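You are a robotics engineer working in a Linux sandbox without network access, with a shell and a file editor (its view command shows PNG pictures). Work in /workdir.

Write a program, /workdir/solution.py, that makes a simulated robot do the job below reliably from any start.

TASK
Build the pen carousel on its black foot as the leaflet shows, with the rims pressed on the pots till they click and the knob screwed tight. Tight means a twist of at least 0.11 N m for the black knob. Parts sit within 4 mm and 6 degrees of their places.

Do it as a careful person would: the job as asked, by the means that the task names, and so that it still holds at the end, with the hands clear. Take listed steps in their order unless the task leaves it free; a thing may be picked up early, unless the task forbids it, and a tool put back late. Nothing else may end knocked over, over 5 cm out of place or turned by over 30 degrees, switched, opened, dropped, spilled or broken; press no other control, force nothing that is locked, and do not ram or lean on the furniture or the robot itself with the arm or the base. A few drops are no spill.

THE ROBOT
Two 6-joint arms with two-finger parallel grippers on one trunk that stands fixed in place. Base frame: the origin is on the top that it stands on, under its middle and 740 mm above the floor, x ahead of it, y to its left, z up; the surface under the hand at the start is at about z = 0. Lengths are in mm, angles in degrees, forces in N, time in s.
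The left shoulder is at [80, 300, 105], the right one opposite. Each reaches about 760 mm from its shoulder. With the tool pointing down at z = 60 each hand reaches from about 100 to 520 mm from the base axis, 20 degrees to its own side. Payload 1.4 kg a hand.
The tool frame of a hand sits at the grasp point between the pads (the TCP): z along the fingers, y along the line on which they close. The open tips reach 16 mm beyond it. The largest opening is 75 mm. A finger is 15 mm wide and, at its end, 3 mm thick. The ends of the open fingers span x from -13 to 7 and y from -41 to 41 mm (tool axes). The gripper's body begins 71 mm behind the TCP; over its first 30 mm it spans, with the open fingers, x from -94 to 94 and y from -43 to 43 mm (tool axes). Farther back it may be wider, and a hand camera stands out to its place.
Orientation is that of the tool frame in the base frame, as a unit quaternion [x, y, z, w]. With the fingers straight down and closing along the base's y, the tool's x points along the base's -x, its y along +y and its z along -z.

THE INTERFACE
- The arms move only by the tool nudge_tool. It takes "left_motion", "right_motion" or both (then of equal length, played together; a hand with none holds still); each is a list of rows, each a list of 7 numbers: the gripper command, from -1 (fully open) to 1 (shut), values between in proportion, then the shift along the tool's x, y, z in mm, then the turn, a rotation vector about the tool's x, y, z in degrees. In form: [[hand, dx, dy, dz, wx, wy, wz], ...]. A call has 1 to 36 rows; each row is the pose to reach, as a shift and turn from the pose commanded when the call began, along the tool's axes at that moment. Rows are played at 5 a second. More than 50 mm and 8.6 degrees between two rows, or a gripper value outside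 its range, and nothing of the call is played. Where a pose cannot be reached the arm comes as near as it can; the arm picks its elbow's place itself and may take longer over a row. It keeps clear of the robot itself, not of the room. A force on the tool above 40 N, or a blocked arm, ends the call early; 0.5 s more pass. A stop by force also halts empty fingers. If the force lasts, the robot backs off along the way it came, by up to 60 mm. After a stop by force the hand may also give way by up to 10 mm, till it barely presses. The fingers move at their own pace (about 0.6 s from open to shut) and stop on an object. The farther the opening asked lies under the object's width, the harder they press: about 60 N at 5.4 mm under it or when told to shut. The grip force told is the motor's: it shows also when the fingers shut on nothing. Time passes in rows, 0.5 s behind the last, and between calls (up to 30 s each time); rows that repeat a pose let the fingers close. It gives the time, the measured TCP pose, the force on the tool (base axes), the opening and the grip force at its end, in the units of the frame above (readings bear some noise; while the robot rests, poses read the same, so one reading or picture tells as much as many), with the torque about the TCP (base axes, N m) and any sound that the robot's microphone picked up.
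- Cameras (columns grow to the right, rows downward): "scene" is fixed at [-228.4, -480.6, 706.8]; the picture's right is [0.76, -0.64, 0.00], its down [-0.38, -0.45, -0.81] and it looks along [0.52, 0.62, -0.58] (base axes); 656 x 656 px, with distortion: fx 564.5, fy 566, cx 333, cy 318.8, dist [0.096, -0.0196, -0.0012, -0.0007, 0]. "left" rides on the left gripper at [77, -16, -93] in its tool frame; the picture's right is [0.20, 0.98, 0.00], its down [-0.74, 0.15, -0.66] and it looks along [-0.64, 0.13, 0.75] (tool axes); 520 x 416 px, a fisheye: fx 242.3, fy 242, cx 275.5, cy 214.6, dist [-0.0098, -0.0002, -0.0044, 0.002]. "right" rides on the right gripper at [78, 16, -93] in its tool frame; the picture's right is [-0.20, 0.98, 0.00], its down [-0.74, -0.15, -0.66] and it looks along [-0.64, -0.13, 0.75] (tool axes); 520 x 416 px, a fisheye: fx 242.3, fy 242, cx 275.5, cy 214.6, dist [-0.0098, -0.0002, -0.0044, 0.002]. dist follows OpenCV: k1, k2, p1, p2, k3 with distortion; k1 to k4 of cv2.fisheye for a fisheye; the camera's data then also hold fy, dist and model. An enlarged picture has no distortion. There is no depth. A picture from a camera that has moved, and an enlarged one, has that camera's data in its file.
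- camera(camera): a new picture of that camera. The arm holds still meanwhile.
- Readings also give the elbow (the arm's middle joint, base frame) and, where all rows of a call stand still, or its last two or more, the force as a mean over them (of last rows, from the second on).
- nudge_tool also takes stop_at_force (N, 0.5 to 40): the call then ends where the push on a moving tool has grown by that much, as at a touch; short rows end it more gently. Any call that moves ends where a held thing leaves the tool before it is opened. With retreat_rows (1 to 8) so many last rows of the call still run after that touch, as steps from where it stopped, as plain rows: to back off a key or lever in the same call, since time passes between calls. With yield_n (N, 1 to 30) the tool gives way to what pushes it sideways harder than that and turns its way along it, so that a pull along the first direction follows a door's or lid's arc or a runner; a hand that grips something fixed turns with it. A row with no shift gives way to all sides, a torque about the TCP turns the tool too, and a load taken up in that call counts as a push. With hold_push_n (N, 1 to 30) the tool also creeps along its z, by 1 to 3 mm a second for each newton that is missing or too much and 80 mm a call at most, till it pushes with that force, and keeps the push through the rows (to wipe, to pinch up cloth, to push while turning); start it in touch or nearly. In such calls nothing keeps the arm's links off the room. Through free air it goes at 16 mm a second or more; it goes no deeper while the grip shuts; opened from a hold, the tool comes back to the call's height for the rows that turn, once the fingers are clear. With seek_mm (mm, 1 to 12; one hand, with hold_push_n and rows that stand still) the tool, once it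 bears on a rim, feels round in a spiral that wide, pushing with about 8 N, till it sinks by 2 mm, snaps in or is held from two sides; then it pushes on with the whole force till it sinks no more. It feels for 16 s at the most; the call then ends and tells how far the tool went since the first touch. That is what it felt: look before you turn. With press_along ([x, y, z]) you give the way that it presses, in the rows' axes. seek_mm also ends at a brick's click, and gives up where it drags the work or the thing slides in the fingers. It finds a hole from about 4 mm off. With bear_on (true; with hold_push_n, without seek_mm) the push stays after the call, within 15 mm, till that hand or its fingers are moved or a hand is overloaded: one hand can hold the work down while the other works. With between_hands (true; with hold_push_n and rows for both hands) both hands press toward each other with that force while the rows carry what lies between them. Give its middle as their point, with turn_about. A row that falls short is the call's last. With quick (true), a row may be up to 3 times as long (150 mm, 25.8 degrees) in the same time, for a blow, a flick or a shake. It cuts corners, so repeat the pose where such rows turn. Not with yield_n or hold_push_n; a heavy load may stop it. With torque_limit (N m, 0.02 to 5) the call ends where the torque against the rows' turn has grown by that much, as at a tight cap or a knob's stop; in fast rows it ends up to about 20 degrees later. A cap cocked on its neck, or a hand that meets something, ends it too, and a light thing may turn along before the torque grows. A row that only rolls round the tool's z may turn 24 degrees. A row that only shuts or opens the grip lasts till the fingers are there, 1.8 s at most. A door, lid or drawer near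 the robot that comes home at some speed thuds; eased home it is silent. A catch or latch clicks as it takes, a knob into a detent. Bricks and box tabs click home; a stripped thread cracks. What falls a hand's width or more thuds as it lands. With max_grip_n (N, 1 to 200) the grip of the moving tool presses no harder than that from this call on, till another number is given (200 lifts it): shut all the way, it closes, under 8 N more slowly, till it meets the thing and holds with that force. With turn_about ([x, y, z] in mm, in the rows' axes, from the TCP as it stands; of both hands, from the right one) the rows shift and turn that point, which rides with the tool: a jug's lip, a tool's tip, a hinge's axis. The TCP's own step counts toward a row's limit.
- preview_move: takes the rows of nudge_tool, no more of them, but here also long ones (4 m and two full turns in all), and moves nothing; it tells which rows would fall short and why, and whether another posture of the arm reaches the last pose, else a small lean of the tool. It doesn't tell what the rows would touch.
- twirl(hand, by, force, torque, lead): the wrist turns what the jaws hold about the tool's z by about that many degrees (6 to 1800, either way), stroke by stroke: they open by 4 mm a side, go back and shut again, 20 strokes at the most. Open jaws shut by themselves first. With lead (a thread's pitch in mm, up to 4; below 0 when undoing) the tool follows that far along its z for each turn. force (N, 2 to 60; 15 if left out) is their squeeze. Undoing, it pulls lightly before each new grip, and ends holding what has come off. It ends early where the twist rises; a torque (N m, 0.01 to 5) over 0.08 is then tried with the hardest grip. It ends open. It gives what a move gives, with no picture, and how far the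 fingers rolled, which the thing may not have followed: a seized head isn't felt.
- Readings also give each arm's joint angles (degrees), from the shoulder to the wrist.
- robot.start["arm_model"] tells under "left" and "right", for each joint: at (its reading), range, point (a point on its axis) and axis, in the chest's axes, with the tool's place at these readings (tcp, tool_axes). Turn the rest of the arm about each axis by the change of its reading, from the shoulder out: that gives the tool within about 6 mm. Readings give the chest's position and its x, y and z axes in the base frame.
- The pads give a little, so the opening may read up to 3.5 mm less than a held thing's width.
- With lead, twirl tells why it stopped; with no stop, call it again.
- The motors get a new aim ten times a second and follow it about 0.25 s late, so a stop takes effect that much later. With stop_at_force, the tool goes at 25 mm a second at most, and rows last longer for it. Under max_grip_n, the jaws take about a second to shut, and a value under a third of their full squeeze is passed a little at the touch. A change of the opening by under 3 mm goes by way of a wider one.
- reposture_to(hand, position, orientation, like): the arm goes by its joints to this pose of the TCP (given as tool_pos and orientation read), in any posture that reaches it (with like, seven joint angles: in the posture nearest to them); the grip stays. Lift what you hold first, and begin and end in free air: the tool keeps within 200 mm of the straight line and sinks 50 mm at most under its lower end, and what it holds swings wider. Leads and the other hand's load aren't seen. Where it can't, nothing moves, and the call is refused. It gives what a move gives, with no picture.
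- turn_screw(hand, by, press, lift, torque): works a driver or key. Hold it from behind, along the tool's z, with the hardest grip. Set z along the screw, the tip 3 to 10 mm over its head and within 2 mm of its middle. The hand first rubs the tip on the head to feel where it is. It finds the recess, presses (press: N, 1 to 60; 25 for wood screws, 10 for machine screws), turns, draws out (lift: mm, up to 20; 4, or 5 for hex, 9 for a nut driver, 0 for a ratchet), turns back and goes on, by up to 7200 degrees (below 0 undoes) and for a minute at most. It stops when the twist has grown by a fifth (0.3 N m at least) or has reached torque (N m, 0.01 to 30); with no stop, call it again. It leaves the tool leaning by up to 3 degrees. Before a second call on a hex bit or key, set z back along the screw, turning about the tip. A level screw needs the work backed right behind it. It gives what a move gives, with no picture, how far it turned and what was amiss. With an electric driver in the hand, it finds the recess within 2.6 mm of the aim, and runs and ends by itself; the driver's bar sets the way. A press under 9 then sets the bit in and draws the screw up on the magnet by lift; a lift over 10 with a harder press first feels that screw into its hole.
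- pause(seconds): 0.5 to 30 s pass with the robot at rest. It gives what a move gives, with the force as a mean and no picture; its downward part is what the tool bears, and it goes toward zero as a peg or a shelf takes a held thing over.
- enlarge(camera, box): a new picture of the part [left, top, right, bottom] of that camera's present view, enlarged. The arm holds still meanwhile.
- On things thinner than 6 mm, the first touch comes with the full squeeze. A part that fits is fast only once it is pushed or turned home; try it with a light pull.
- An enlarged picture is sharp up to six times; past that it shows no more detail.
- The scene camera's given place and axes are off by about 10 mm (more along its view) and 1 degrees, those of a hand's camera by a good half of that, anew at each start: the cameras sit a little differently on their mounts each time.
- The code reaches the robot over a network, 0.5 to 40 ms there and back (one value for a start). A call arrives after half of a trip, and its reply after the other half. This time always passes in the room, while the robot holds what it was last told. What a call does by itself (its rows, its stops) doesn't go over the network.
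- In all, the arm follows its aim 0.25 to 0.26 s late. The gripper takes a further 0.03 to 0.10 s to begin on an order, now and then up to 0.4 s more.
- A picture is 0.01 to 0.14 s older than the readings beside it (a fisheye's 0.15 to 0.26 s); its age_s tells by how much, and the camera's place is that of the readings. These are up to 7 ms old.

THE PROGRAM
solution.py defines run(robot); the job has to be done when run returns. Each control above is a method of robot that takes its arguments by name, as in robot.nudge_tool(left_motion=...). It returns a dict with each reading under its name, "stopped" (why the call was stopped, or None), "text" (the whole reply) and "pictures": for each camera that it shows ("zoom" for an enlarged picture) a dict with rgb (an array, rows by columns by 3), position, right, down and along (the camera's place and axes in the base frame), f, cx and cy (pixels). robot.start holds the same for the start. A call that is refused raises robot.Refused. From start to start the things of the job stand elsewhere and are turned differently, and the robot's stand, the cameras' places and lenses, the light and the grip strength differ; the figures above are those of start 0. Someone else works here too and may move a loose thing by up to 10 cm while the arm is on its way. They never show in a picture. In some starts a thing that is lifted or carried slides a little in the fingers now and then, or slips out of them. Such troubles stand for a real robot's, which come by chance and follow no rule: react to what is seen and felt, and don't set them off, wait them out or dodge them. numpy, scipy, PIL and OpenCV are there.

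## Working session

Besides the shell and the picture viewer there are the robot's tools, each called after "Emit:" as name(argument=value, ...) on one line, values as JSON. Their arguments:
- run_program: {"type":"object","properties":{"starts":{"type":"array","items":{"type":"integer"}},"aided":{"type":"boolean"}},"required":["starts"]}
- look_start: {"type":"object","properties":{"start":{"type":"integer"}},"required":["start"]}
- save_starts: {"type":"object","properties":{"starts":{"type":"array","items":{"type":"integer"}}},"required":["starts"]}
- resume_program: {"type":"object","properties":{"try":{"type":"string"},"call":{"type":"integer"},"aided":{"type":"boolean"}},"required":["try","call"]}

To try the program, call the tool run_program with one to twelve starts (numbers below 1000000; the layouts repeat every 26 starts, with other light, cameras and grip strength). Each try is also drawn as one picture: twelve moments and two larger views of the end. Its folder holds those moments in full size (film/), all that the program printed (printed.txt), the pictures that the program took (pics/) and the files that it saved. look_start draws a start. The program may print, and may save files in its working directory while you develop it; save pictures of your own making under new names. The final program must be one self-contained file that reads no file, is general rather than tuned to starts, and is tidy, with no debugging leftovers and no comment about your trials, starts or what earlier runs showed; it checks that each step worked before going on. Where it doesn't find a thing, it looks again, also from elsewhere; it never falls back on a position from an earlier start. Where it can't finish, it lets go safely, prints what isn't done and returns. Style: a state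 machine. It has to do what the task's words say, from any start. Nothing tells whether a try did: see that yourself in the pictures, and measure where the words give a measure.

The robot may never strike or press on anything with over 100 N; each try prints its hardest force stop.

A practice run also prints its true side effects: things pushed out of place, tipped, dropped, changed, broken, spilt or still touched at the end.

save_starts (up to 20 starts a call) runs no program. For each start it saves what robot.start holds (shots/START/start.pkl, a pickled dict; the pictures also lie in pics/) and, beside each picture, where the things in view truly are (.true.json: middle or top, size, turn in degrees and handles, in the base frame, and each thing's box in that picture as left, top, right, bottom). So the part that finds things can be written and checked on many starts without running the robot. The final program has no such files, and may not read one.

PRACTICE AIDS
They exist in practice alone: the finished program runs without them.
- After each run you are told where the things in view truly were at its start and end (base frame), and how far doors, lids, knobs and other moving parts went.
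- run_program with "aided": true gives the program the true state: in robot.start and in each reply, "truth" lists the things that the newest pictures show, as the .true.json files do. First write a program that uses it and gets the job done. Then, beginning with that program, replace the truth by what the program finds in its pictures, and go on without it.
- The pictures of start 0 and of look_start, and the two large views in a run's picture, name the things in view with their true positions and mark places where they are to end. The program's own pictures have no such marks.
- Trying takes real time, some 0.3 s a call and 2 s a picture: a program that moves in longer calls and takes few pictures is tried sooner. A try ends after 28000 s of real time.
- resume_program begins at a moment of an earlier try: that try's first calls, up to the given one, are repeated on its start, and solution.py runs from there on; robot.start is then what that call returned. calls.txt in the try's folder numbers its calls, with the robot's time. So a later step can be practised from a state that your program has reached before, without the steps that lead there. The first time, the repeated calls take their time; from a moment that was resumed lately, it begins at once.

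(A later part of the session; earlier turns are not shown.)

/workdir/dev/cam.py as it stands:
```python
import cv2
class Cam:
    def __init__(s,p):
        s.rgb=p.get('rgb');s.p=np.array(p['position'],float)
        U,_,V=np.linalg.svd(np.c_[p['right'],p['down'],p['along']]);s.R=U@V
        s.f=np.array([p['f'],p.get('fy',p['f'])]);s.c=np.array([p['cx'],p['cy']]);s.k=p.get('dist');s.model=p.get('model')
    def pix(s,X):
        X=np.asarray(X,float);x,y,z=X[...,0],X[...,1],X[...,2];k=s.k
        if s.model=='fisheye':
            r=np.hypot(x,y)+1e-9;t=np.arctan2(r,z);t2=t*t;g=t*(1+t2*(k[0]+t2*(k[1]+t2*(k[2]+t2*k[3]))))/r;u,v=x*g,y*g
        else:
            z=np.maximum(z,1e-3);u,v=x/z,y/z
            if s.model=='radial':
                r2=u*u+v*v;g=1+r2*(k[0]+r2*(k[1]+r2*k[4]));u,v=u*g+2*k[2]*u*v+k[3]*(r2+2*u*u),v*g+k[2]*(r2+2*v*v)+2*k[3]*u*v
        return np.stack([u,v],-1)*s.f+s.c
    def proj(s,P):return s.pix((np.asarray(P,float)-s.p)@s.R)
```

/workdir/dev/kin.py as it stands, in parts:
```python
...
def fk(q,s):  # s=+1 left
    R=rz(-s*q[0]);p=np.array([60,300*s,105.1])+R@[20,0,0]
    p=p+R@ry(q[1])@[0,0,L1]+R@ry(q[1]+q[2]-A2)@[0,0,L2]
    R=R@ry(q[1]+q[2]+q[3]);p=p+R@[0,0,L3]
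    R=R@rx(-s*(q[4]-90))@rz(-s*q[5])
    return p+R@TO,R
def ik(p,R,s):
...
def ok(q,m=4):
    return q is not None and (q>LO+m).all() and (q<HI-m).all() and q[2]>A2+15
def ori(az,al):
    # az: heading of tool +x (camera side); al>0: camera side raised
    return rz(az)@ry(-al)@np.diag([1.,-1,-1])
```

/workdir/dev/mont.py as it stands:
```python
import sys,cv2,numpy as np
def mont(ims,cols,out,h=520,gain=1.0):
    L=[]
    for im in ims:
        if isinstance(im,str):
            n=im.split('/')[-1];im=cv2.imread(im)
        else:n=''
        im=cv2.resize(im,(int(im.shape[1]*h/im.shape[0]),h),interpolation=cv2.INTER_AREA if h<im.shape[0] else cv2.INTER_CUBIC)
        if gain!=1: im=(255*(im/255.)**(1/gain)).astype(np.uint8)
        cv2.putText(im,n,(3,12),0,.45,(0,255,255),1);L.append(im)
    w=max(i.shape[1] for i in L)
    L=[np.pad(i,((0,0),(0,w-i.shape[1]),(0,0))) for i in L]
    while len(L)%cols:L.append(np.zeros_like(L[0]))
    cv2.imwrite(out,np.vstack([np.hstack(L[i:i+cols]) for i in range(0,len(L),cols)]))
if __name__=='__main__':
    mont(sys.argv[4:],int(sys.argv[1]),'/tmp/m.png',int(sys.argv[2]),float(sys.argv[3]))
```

View /tmp/m.png

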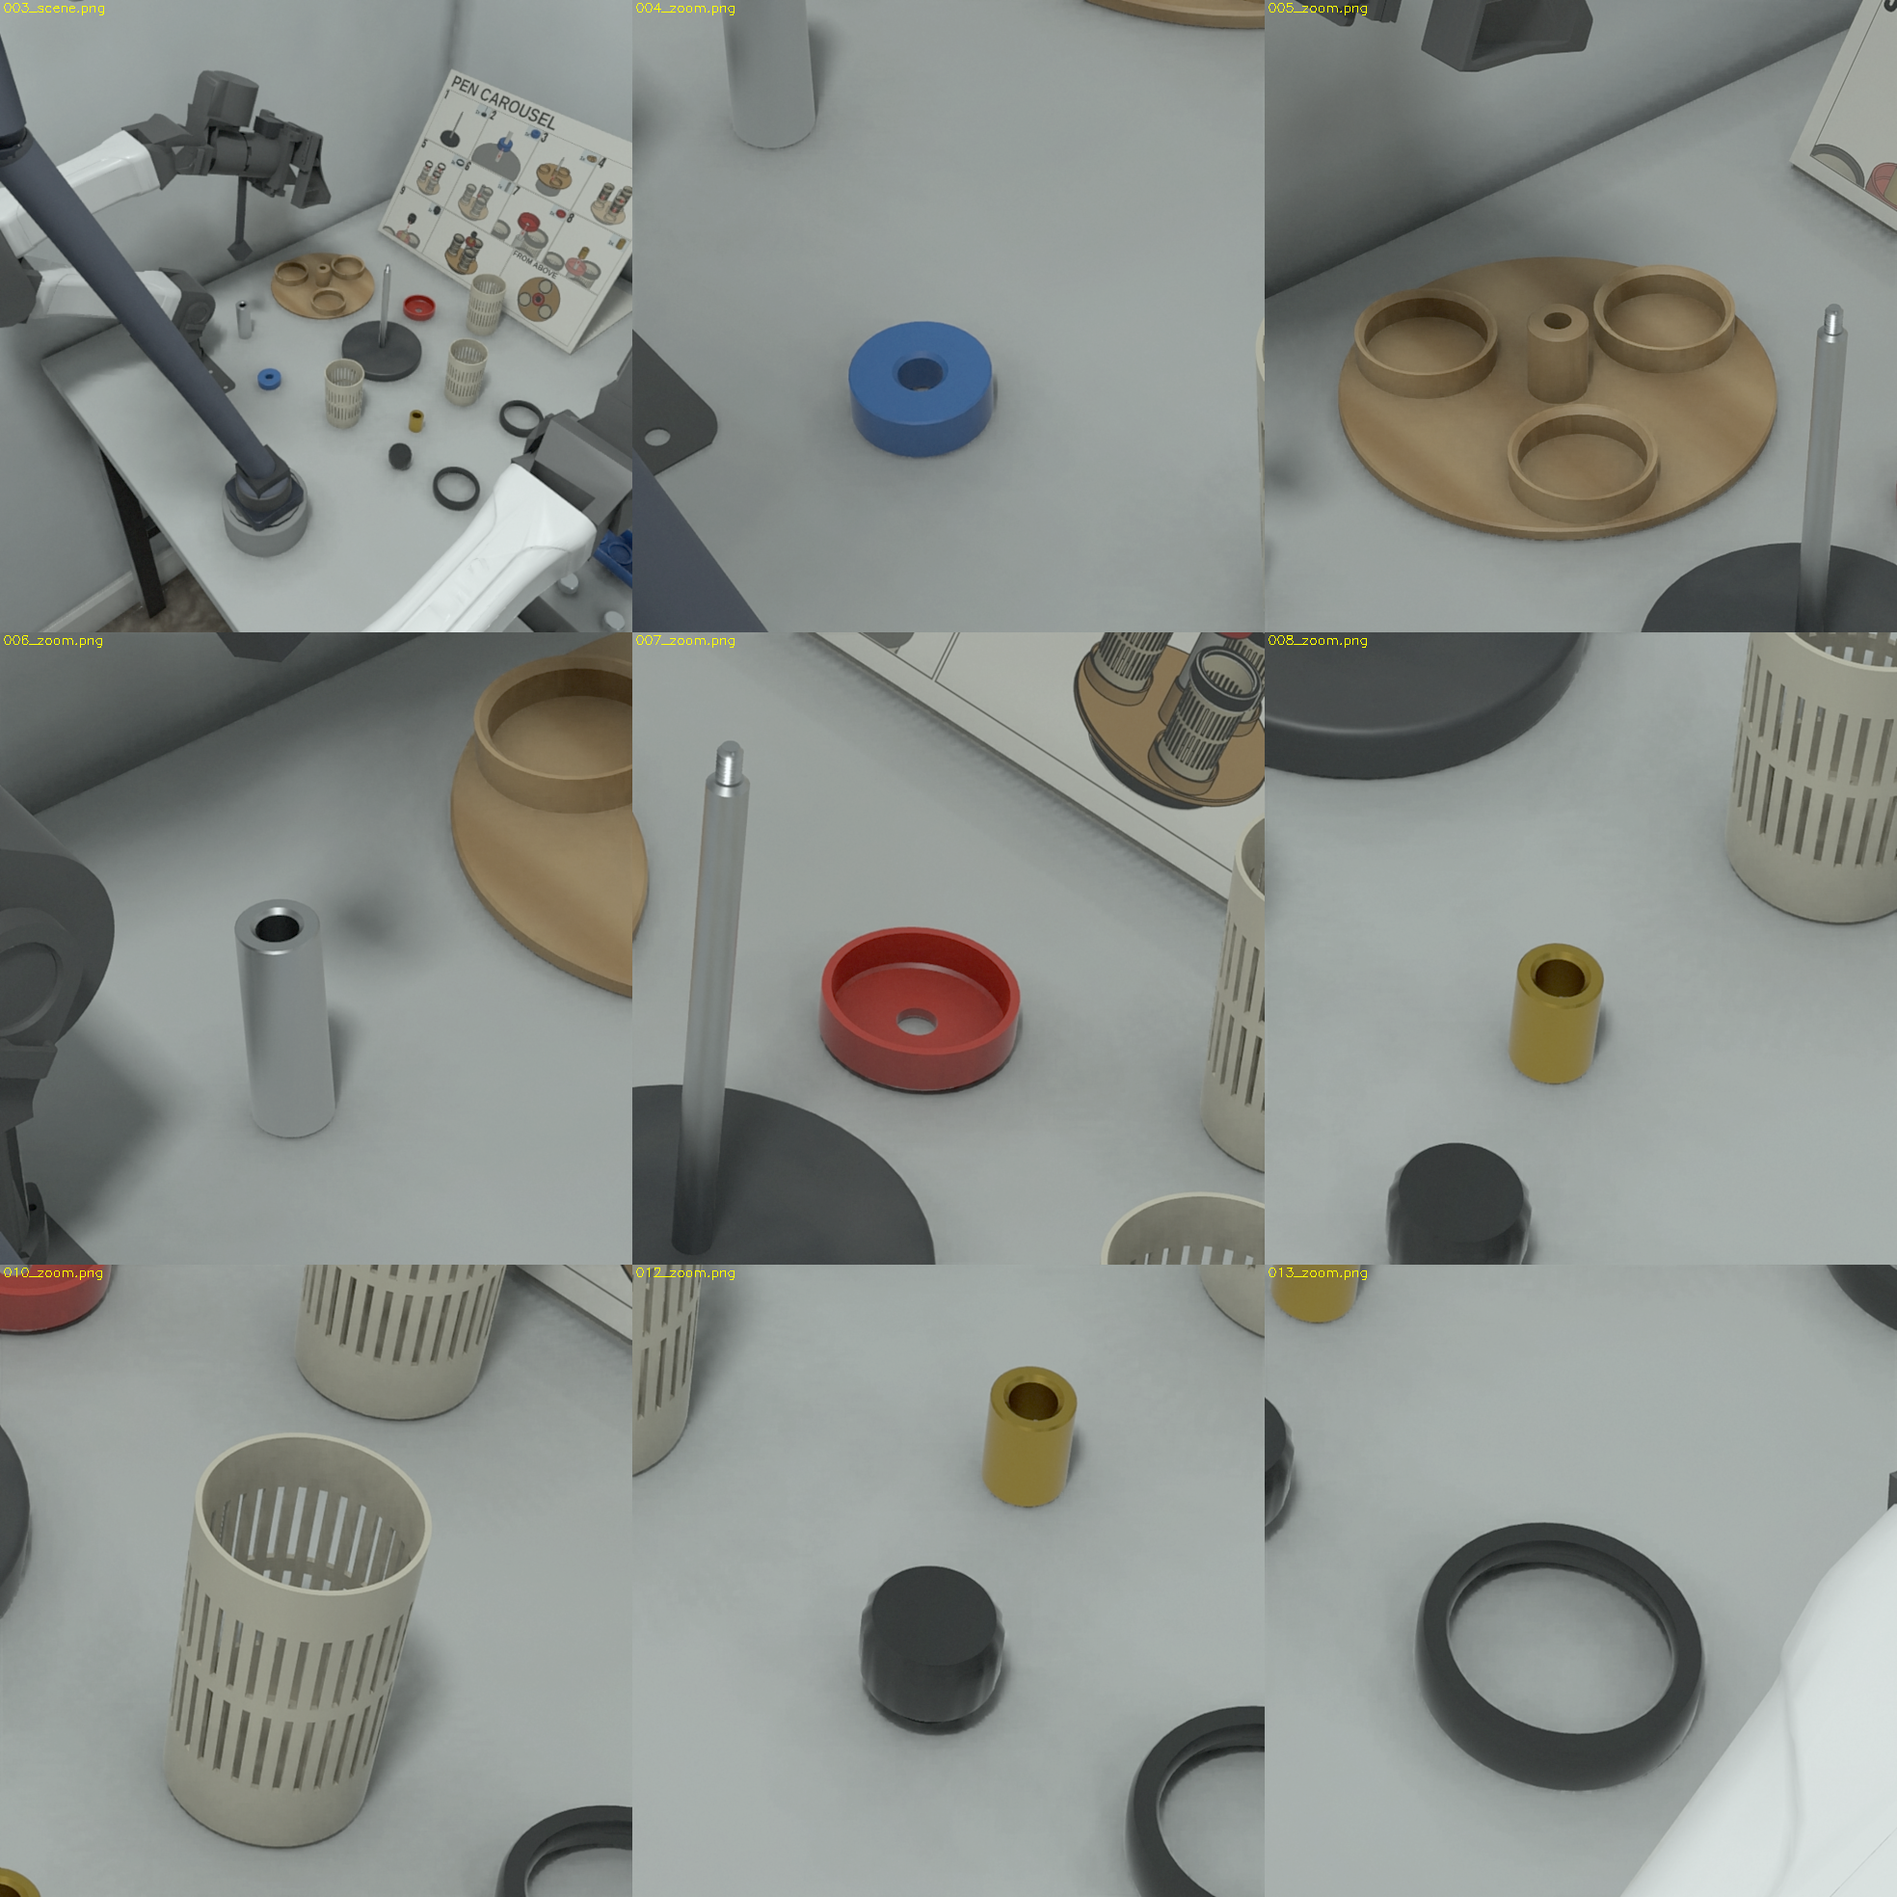

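```bash
cd /workdir; cat > dev/geo1.py <<'E'
import sys,json;sys.path.insert(0,'/workdir/dev')
from kin import *
exec(open('/workdir/dev/cam.py').read())
from scipy.optimize import least_squares
from mont import mont
D='/workdir/runs/004_start6/pics/'
def load(n):
    p=json.load(open(D+n+'.json'));p['rgb']=cv2.imread(D+n+'.png')[:,:,::-1];return Cam(p)
k=656/644
# hand-picked centres of top circles -> scene camera correction
obs=[('004_zoom',(135,179,12),(937-644,379)),('005_zoom',(335,302,38),(1586-1288,327)),('006_zoom',(164,284,62),(282,941-644)),('007_zoom',(413,153,15),(937-644,1009-644)),('008_zoom',(238,-14,26),(1589-1288,992-644)),('010_zoom',(331,-11,85),(319,1541-1288)),('012_zoom',(180,-42,26),(951-644,1644-1288)),('013_zoom',(206,-116,12),(1589-1288,1668-1288)),('007_zoom',(300,120,168),(745-644,760-644))]
C={n:load(n) for n,_,_ in obs}
def cor(c,x):
    import copy;d=copy.copy(c);d.p=c.p+x[:3];d.R=Ro.from_rotvec(x[3:]).as_matrix()@c.R;return d
r=least_squares(lambda x:np.concatenate([cor(C[n],x).proj(P)-np.array(u)*k for n,P,u in obs]),np.zeros(6),x_scale=[1,1,1,.001,.001,.001])
X=r.x
if __name__=='__main__':
    print(r.x,r.fun.round(1))
    # rectified views: looking straight at the part with its axis vertical, 10 px per mm, ticks every mm
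    out=[]
    for n,P,w in [('004_zoom',(135,179,6),20),('007_zoom',(300,120,158),15),('012_zoom',(180,-42,13),22),('013_zoom',(206,-116,6),32),('007_zoom',(413,153,8),30),('008_zoom',(238,-14,13),20)]:
        c=cor(C[n],X);d=np.array(P)-c.p;d/=np.linalg.norm(d);a=np.cross(d,[0,0,1]);a/=np.linalg.norm(a);b=np.cross(d,a)
        g=np.linspace(-w,w,480);G=np.array(P)+g[None,:,None]*a+g[:,None,None]*b;u=c.proj(G).astype(np.float32)
        im=cv2.remap(c.rgb[:,:,::-1],u[...,0],u[...,1],cv2.INTER_CUBIC);out.append(im);print(n,'px/mm',240/w,'elev',np.degrees(np.arcsin(-d[2])))
    mont(out,3,'/tmp/m.png',480,1.9)
E
python3 dev/geo1.py
```

```text
[-2.33837263e-01  5.92301528e+00  6.07465073e+00  3.91429040e-03
 -8.00839783e-03 -1.16377658e-02] [ 0.4 -1.7  0.4 -0.1 -2.1  0.3  1.4 -0.5  0.3  3.5 -1.   0.5 -2.  -0.6
  2.2 -2.5  0.4  1. ]
004_zoom px/mm 12.0 elev 46.093235419090576
007_zoom px/mm 16.0 elev 37.35853543612787
012_zoom px/mm 10.909090909090908 elev 51.80852592226612
013_zoom px/mm 7.5 elev 53.21093202273018
007_zoom px/mm 8.0 elev 40.07397972089217
008_zoom px/mm 12.0 elev 48.9445324731256
```

View /tmp/m.png

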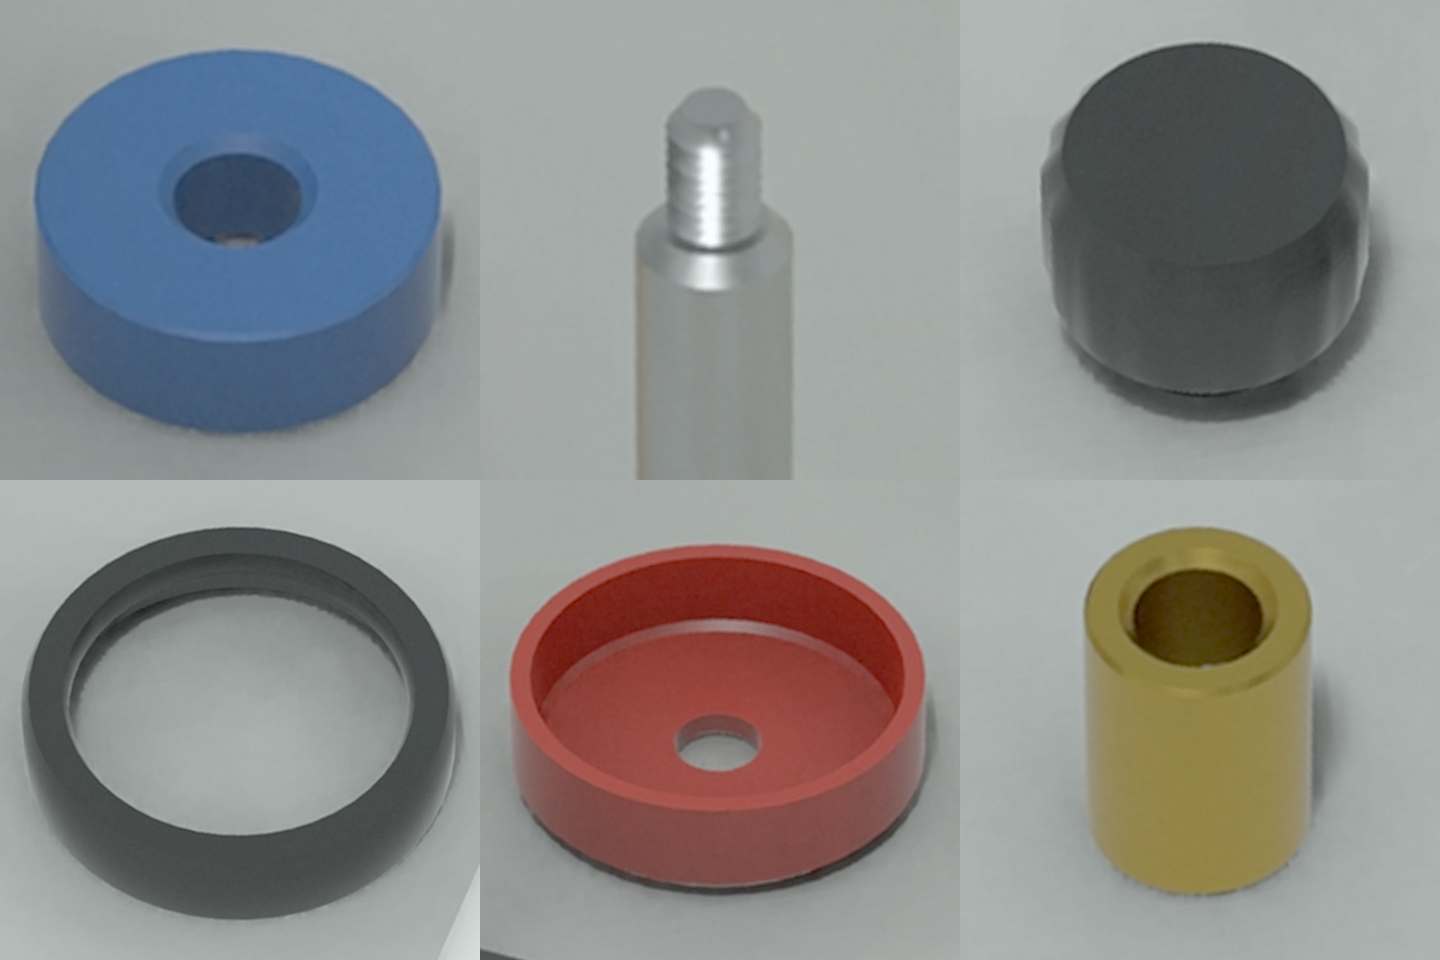

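```bash
cd /workdir; cat > dev/rows0.py <<'E'
import pickle
class Arm:
    def __init__(s,robot,h):
        s.r=robot;s.h=h;s.s=1 if h=='left' else -1;s.g=-1
    def sync(s,q):
        p,R=fk(q,s.s);r=s.r.reposture_to(hand=s.h,position=p.tolist(),orientation=Ro.from_matrix(R).as_quat().tolist());s.q=np.array(q,float);return r
    def play(s,qs,**k):
        for i in range(0,len(qs),36):
            p0,R0=fk(s.q,s.s);rows=[]
            for q in qs[i:i+36]:
                p,R=fk(q,s.s);rows.append([s.g,*(R0.T@(p-p0)).tolist(),*Ro.from_matrix(R0.T@R).as_rotvec(degrees=True).tolist()])
            r=s.r.nudge_tool(**{s.h+'_motion':rows},**k);s.q=np.array(q,float)
            if r['stopped'] or 'reach' in r['text']:print(r['text'])
        r['qc']=s.q.copy();r['hand']=s.h
        return r
    def goq(s,q,**k):
        n=1
        while True:
            qs=[s.q+(q-s.q)*i/n for i in range(n+1)];P=[fk(x,s.s) for x in qs]
            if all(np.linalg.norm(a[0]-b[0])<35 and Ro.from_matrix(a[1].T@b[1]).magnitude()<.14 for a,b in zip(P,P[1:])):break
            n+=1
        return s.play(qs[1:]+[q]*2,**k)
    def go(s,p,R,**k):return s.goq(ik(np.array(p,float),R,s.s),**k)
E
cat dev/kin.py dev/cam.py dev/rows0.py - > solution.py <<'E'
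def run(robot):
    log=[robot.start];rs=np.random.RandomState(1)
    A={h:Arm(robot,h) for h in('left','right')};park=np.array([0,-60,140,30,90,0.])
    for a in A.values():a.sync(park)
    log.append(robot.camera(camera='scene'))
    for h,a in A.items():
        n=0
        while n<24:
            p=np.array([rs.uniform(230,400),rs.uniform(-20,260) if a.s>0 else rs.uniform(-200,60),rs.uniform(215,260)])
            if n>=14: p=np.array([rs.uniform(230,380),rs.uniform(250,290) if a.s>0 else rs.uniform(-230,-130),rs.uniform(110,150)])
            rad=np.degrees(np.arctan2(p[1]-300*a.s,p[0]-60));R=ori(rad+180+(rs.uniform(-50,50) if n<14 else rs.uniform(-60,10)*a.s),rs.uniform(-35,-5))
            q=ik(p,R,a.s)
            if not ok(q):continue
            if n==14:a.go([p[0],p[1],230],ori(rad+180,-30))
            r=a.goq(q);c=robot.camera(camera=h);r['pic']=c['pictures'][h];r['tag']='pose';log.append(r);n+=1
        a.go([p[0],p[1],230],ori(rad+180,-30))
        if a.s>0:
            p=np.array([300,120,205.]);R=ori(-37+180,-20);a.go(p+[0,0,30],R)
            for ax,steps in((2,[0]),(0,[1]*4+[-1]*9),(1,[1]*6+[-1]*10),(2,[-1]*3+[1]*9)):
                for d in steps:
                    p[ax]+=d*1.5;r=a.go(p,R);r['pic']=robot.camera(camera=h)['pictures'][h];r['tag']='step';log.append(r)
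        a.goq(park)
    pickle.dump(log,open('log.pkl','wb'))
E
```

```text
(no output)
```

Emit:
run_program(starts=[6,32], aided=true)

```text
start 6: the program ran to its end; ended at 172 s after 190 calls; force stops 0; side effects: none; picture: runs/005_start6/film.png
truly, at the start (base frame, mm): blue bearing ring middle [135.0, 179.0, 6.0], turned -88.0 degrees; wooden turntable middle [335.0, 302.0, 19.0], turned -90.0 degrees; long silver sleeve middle [164.0, 284.0, 31.0], turned -84.0 degrees; red clip dish middle [413.0, 153.0, 8.0], turned 85.0 degrees; brass collar middle [238.0, -14.0, 13.0], turned -81.0 degrees; small pen pot middle [175.0, 63.0, 43.0], turned 48.0 degrees; small pen pot middle [331.0, -11.0, 43.0], turned 11.0 degrees; small pen pot middle [463.0, 67.0, 43.0], turned 155.0 degrees; black knob middle [180.0, -42.0, 13.0], turned 83.0 degrees; black pot rim middle [206.0, -116.0, 6.0], turned 65.0 degrees; black pot rim middle [358.0, -95.0, 6.0], turned 106.0 degrees; black pot rim middle [508.0, -162.0, 6.0], turned -4.0 degrees; yellow foam core middle [365.0, -290.0, 7.0], turned -90.0 degrees; white sole plate middle [445.0, -290.0, 9.0], turned -90.0 degrees; grey felt pad middle [380.0, -182.0, 7.0], turned -90.0 degrees; eraser shell middle [285.0, -290.0, 10.0], turned -90.0 degrees
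truly, at the end (base frame, mm): blue bearing ring middle [135.0, 179.0, 6.0], turned -88.0 degrees; wooden turntable middle [335.0, 302.0, 19.0], turned -90.0 degrees; long silver sleeve middle [164.0, 284.0, 31.0], turned -84.0 degrees; red clip dish middle [413.0, 153.0, 8.0], turned 85.0 degrees; brass collar middle [238.0, -14.0, 13.0], turned -81.0 degrees; small pen pot middle [175.0, 63.0, 43.0], turned 48.0 degrees; small pen pot middle [331.0, -11.0, 43.0], turned 11.0 degrees; small pen pot middle [463.0, 67.0, 43.0], turned 155.0 degrees; black knob middle [180.0, -42.0, 13.0], turned 83.0 degrees; black pot rim middle [206.0, -116.0, 6.0], turned 65.0 degrees; black pot rim middle [358.0, -95.0, 6.0], turned 106.0 degrees; black pot rim middle [508.0, -162.0, 6.0], turned -4.0 degrees; eraser shell middle [285.0, -290.0, 10.0], turned -90.0 degrees; yellow foam core middle [365.0, -290.0, 7.0], turned -90.0 degrees; round magnet middle [210.0, -275.0, 6.0], turned 90.0 degrees; round magnet middle [210.0, -330.0, 6.0], turned 90.0 degrees

start 32: the program ran to its end; ended at 167 s after 190 calls; force stops 0; side effects: none; picture: runs/005_start32/film.png
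truly, at the start (base frame, mm): blue bearing ring middle [135.0, 179.0, 6.0], turned -88.0 degrees; wooden turntable middle [335.0, 302.0, 19.0], turned -90.0 degrees; long silver sleeve middle [164.0, 284.0, 31.0], turned -84.0 degrees; red clip dish middle [413.0, 153.0, 8.0], turned 85.0 degrees; brass collar middle [238.0, -14.0, 13.0], turned -81.0 degrees; small pen pot middle [175.0, 63.0, 43.0], turned 48.0 degrees; small pen pot middle [331.0, -11.0, 43.0], turned 11.0 degrees; small pen pot middle [463.0, 67.0, 43.0], turned 155.0 degrees; black knob middle [180.0, -42.0, 13.0], turned 83.0 degrees; black pot rim middle [206.0, -116.0, 6.0], turned 65.0 degrees; black pot rim middle [358.0, -95.0, 6.0], turned 106.0 degrees; black pot rim middle [508.0, -162.0, 6.0], turned -4.0 degrees; yellow foam core middle [365.0, -290.0, 7.0], turned -90.0 degrees; white sole plate middle [445.0, -290.0, 9.0], turned -90.0 degrees; grey felt pad middle [380.0, -182.0, 7.0], turned -90.0 degrees; eraser shell middle [285.0, -290.0, 10.0], turned -90.0 degrees
truly, at the end (base frame, mm): blue bearing ring middle [135.0, 179.0, 6.0], turned -88.0 degrees; wooden turntable middle [335.0, 302.0, 19.0], turned -90.0 degrees; long silver sleeve middle [164.0, 284.0, 31.0], turned -84.0 degrees; red clip dish middle [413.0, 153.0, 8.0], turned 85.0 degrees; brass collar middle [238.0, -14.0, 13.0], turned -81.0 degrees; small pen pot middle [175.0, 63.0, 43.0], turned 48.0 degrees; small pen pot middle [331.0, -11.0, 43.0], turned 11.0 degrees; small pen pot middle [463.0, 67.0, 43.0], turned 155.0 degrees; black knob middle [180.0, -42.0, 13.0], turned 83.0 degrees; black pot rim middle [206.0, -116.0, 6.0], turned 65.0 degrees; black pot rim middle [358.0, -95.0,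 6.0], turned 106.0 degrees; black pot rim middle [508.0, -162.0, 6.0], turned -4.0 degrees; eraser shell middle [285.0, -290.0, 10.0], turned -90.0 degrees; yellow foam core middle [365.0, -290.0, 7.0], turned -90.0 degrees; round magnet middle [210.0, -275.0, 6.0], turned 90.0 degrees; round magnet middle [210.0, -330.0, 6.0], turned 90.0 degrees
```

```bash
cd /workdir; ls runs/005_start6; df -h . | tail -1; cat > /tmp/a.py <<'E'
import sys;sys.path.insert(0,'/workdir/dev')
from kin import *
from mont import mont
import pickle
np.set_printoptions(precision=1,suppress=True,linewidth=200)
L=pickle.load(open('runs/005_start6/log.pkl','rb'))
for i,r in enumerate(L[2:]):
    h=r['hand'];s=1 if h=='left' else -1
    if h=='right' or (r['tag']=='pose' and i%2):continue
    q=np.delete(r[h+'_joint angles'],2)
    print(r['tag'],q-r['qc'],np.array(r[h+'_tool_pos'])-fk(r['qc'],s)[0],np.array(r[h+'_contact_force']))
mont([r['pic']['rgb'][:,:,::-1] for r in L[2:26:4]],3,'/tmp/m.png',416,1.4)
E
python3 /tmp/a.py
```

```text
calls.txt
film
film.png
log.pkl
pics
printed.txt
solution.py
/dev/vda        252G  1.6G   80G   2% /
pose [ 0.1 -0.6  1.2 -0.8  1.1  1. ] [-0.1  2.8 -3.3] [-0.3  0.3 -1.3]
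pose [ 1.1  0.4 -0.6  1.  -0.8 -0.2] [-5.3 -5.8 -0.8] [ 0.3 -1.   1.7]
pose [ 0.5  0.9 -0.5  0.6 -1.  -0.7] [-1.6 -5.4 -4.3] [ 2.4 -1.5  1.7]
pose [-0.6 -0.3  1.1 -0.9 -1.   0.5] [-0.1 -0.9 -3.2] [ 0.1  2.  -1.6]
pose [ 0.2 -0.4  1.1 -1.2  0.2  0.5] [ 1.1 -1.1 -2.7] [-1.2  1.  -2.3]
pose [ 0.2 -0.8  1.7  0.7 -0.6 -0.4] [-6.2  5.5 -5.8] [ 0.6  1.7 -1.1]
pose [-0.4 -0.1 -0.1  1.3  1.2  0.9] [ 0.1  7.6 -0.6] [-2.3  1.1 -2. ]
pose [ 0.7 -0.7 -0.8  0.8  1.   1.1] [-1.7  0.   5. ] [ 0.1 -0.7  0.7]
pose [-0.5 -0.6  1.1  0.6 -0.8 -0.8] [-7.1  0.7 -4.1] [-1.1  1.1 -0.6]
pose [-0.5  0.1  0.6 -0.8 -0.6  0.6] [ 0.4 -0.1 -3.6] [-1.6  0.3 -2. ]
pose [-0.5  0.7 -0.6  0.5 -0.9 -0.8] [ 1.  -0.3 -0.1] [2.  0.3 1.8]
pose [ 0.7 -0.5 -0.7  0.5 -0.8 -0.4] [ 0.6 -5.8  6.1] [-0.1 -1.1  0.6]
step [ 0.1  1.2 -0.5  0.3 -0.4  0.6] [ 0.1 -3.2 -4. ] [ 1.8 -1.6  1.5]
step [ 0.1  1.  -0.1  0.2 -0.4  0.7] [-0.9 -2.6 -4. ] [ 0.5 -0.6  0.7]
step [ 0.2  0.7  0.1  0.2 -0.3  0.7] [-1.6 -1.9 -4.1] [ 0.4 -0.2  0.1]
step [ 0.4  0.5  0.4  0.2 -0.3  0.8] [-3.  -1.9 -4.1] [ 0.1 -0.5  1. ]
step [ 0.4  0.2  0.7  0.2 -0.2  0.6] [-4.1 -1.4 -4.2] [-1.5  0.1 -0.3]
step [ 0.4  0.5  0.4  0.2 -0.3  0.4] [-2.7 -1.6 -4. ] [0.6 0.2 1.1]
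step [ 0.2  0.6  0.1  0.2 -0.3  0.4] [-1.4 -1.8 -3.9] [ 0.7 -1.8 -0.1]
step [ 0.1  0.9 -0.2  0.2 -0.4  0.2] [-0.1 -1.9 -3.8] [-0.2 -0.7  1. ]
step [-0.1  1.1 -0.5  0.2 -0.5  0. ] [ 1.3 -1.9 -3.7] [ 1.2 -0.7  0.3]
step [-0.   1.2 -0.7  0.2 -0.4 -0.1] [ 1.8 -2.6 -2.3] [ 0.7 -0.9  1.1]
step [-0.2  1.1 -0.8  0.2 -0.5 -0.2] [ 2.4 -2.  -1.6] [ 0.9 -1.1  0.4]
step [-0.3  1.2 -1.1  0.2 -0.5 -0.4] [ 3.5 -2.  -1. ] [ 1.2 -1.3  1.4]
step [-0.5  1.2 -1.   0.2 -0.6 -0.6] [ 3.7 -1.  -1.1] [0.7 0.5 1.6]
step [-0.6  1.  -0.9  0.3 -0.7 -0.7] [ 3.5 -0.4 -1.3] [ 2.1 -0.6  0.8]
step [-0.3  1.2 -0.9  0.3 -0.6 -0.5] [ 3.3 -2.  -1.3] [ 1.4 -0.8  1.9]
step [-0.2  1.2 -0.9  0.3 -0.5 -0.3] [ 2.8 -2.4 -1.6] [ 1.8 -0.9  1.2]
step [-0.1  1.2 -0.8  0.3 -0.4 -0. ] [ 2.5 -2.6 -1.8] [ 1.8 -0.5  1.6]
step [ 0.1  1.1 -0.8  0.3 -0.3  0.1] [ 1.6 -3.  -1.8] [ 1.5 -0.8  1.6]
step [ 0.3  1.1 -0.9  0.3 -0.3  0.3] [ 1.3 -4.1 -0.8] [ 2.1 -1.5  1.1]
step [ 0.3  1.2 -1.1  0.3 -0.3  0.5] [ 1.9 -4.7 -0.8] [ 0.1 -1.4  1.6]
step [ 0.1  1.  -0.9  0.3 -0.3  0.2] [ 1.9 -3.3 -0.9] [ 1.  -1.3  1.3]
step [-0.1  0.8 -0.7  0.3 -0.3 -0. ] [ 1.7 -1.9 -1. ] [0.5 0.5 0.9]
step [-0.2  0.7 -0.4  0.3 -0.4 -0.2] [ 1.1 -1.  -1. ] [ 0.3 -0.4  0.3]
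step [-0.4  0.5 -0.2  0.3 -0.5 -0.4] [ 0.8 -0.  -1. ] [0.7 0.1 0.5]
step [-0.5  0.3 -0.1  0.2 -0.6 -0.6] [ 0.7  1.4 -1.2] [0.1 0.5 0.8]
step [-0.7  0.1  0.   0.2 -0.7 -0.8] [ 0.6  2.6 -1.2] [-0.1  0.2 -0.9]
step [-0.6 -0.1  0.2  0.2 -0.8 -0.9] [-0.2  2.7 -1.3] [-0.8  1.4 -1.1]
step [-0.8 -0.3  0.4  0.2 -0.8 -0.9] [-0.6  3.5 -1.2] [ 0.1  1.1 -0.8]
step [-0.6 -0.4  0.6  0.2 -0.8 -0.8] [-1.8  3.3 -1.1] [-1.3  1.1 -1.2]
step [-0.9 -0.6  0.8  0.2 -0.9 -1. ] [-1.8  4.7 -1.1] [-0.3  1.4 -1.4]
step [-0.8 -0.6  0.4  0.6 -0.9 -0.9] [-1.9  4.6  0.5] [ 0.5  1.5 -0.4]
step [-0.8 -0.4 -0.1  0.8 -0.9 -0.9] [-1.6  3.8  2. ] [-0.3  0.4  0. ]
step [-0.8 -0.3 -0.5  0.9 -0.9 -0.9] [-1.   3.1  3.6] [-0.3  0.3  0.6]
step [-0.8 -0.4 -0.1  0.5 -0.9 -0.9] [-1.   3.1  2.1] [-0.3  0.6  0.3]
step [-0.8 -0.5  0.4  0.2 -0.9 -0.9] [-1.1  3.   0.7] [-0.6  0.5 -0.1]
step [-0.7 -0.6  0.7 -0.2 -0.9 -0.8] [-1.1  2.8 -0.8] [ 0.1  1.5 -1.6]
step [-0.5 -0.7  1.2 -0.5 -0.9 -0.6] [-1.9  1.5 -2.4] [-1.   1.  -2.2]
step [-0.4 -0.8  1.4 -0.9 -0.9 -0.6] [-1.3  0.9 -2.8] [-1.2  1.7 -2.3]
step [-0.5 -0.8  1.4 -0.8 -0.9 -0.6] [-1.4  1.1 -2.5] [-1.   2.  -2.2]
step [-0.4 -0.8  1.5 -0.9 -0.9 -0.6] [-1.1  1.1 -2.5] [-1.5  1.1 -1.4]
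step [-0.4 -0.8  1.5 -1.  -0.9 -0.6] [-1.2  0.9 -2.6] [-1.7  1.6 -1.3]
step [-0.4 -0.8  1.5 -0.9 -0.9 -0.6] [-1.2  1.1 -2.7] [-0.9  2.  -2.4]
```

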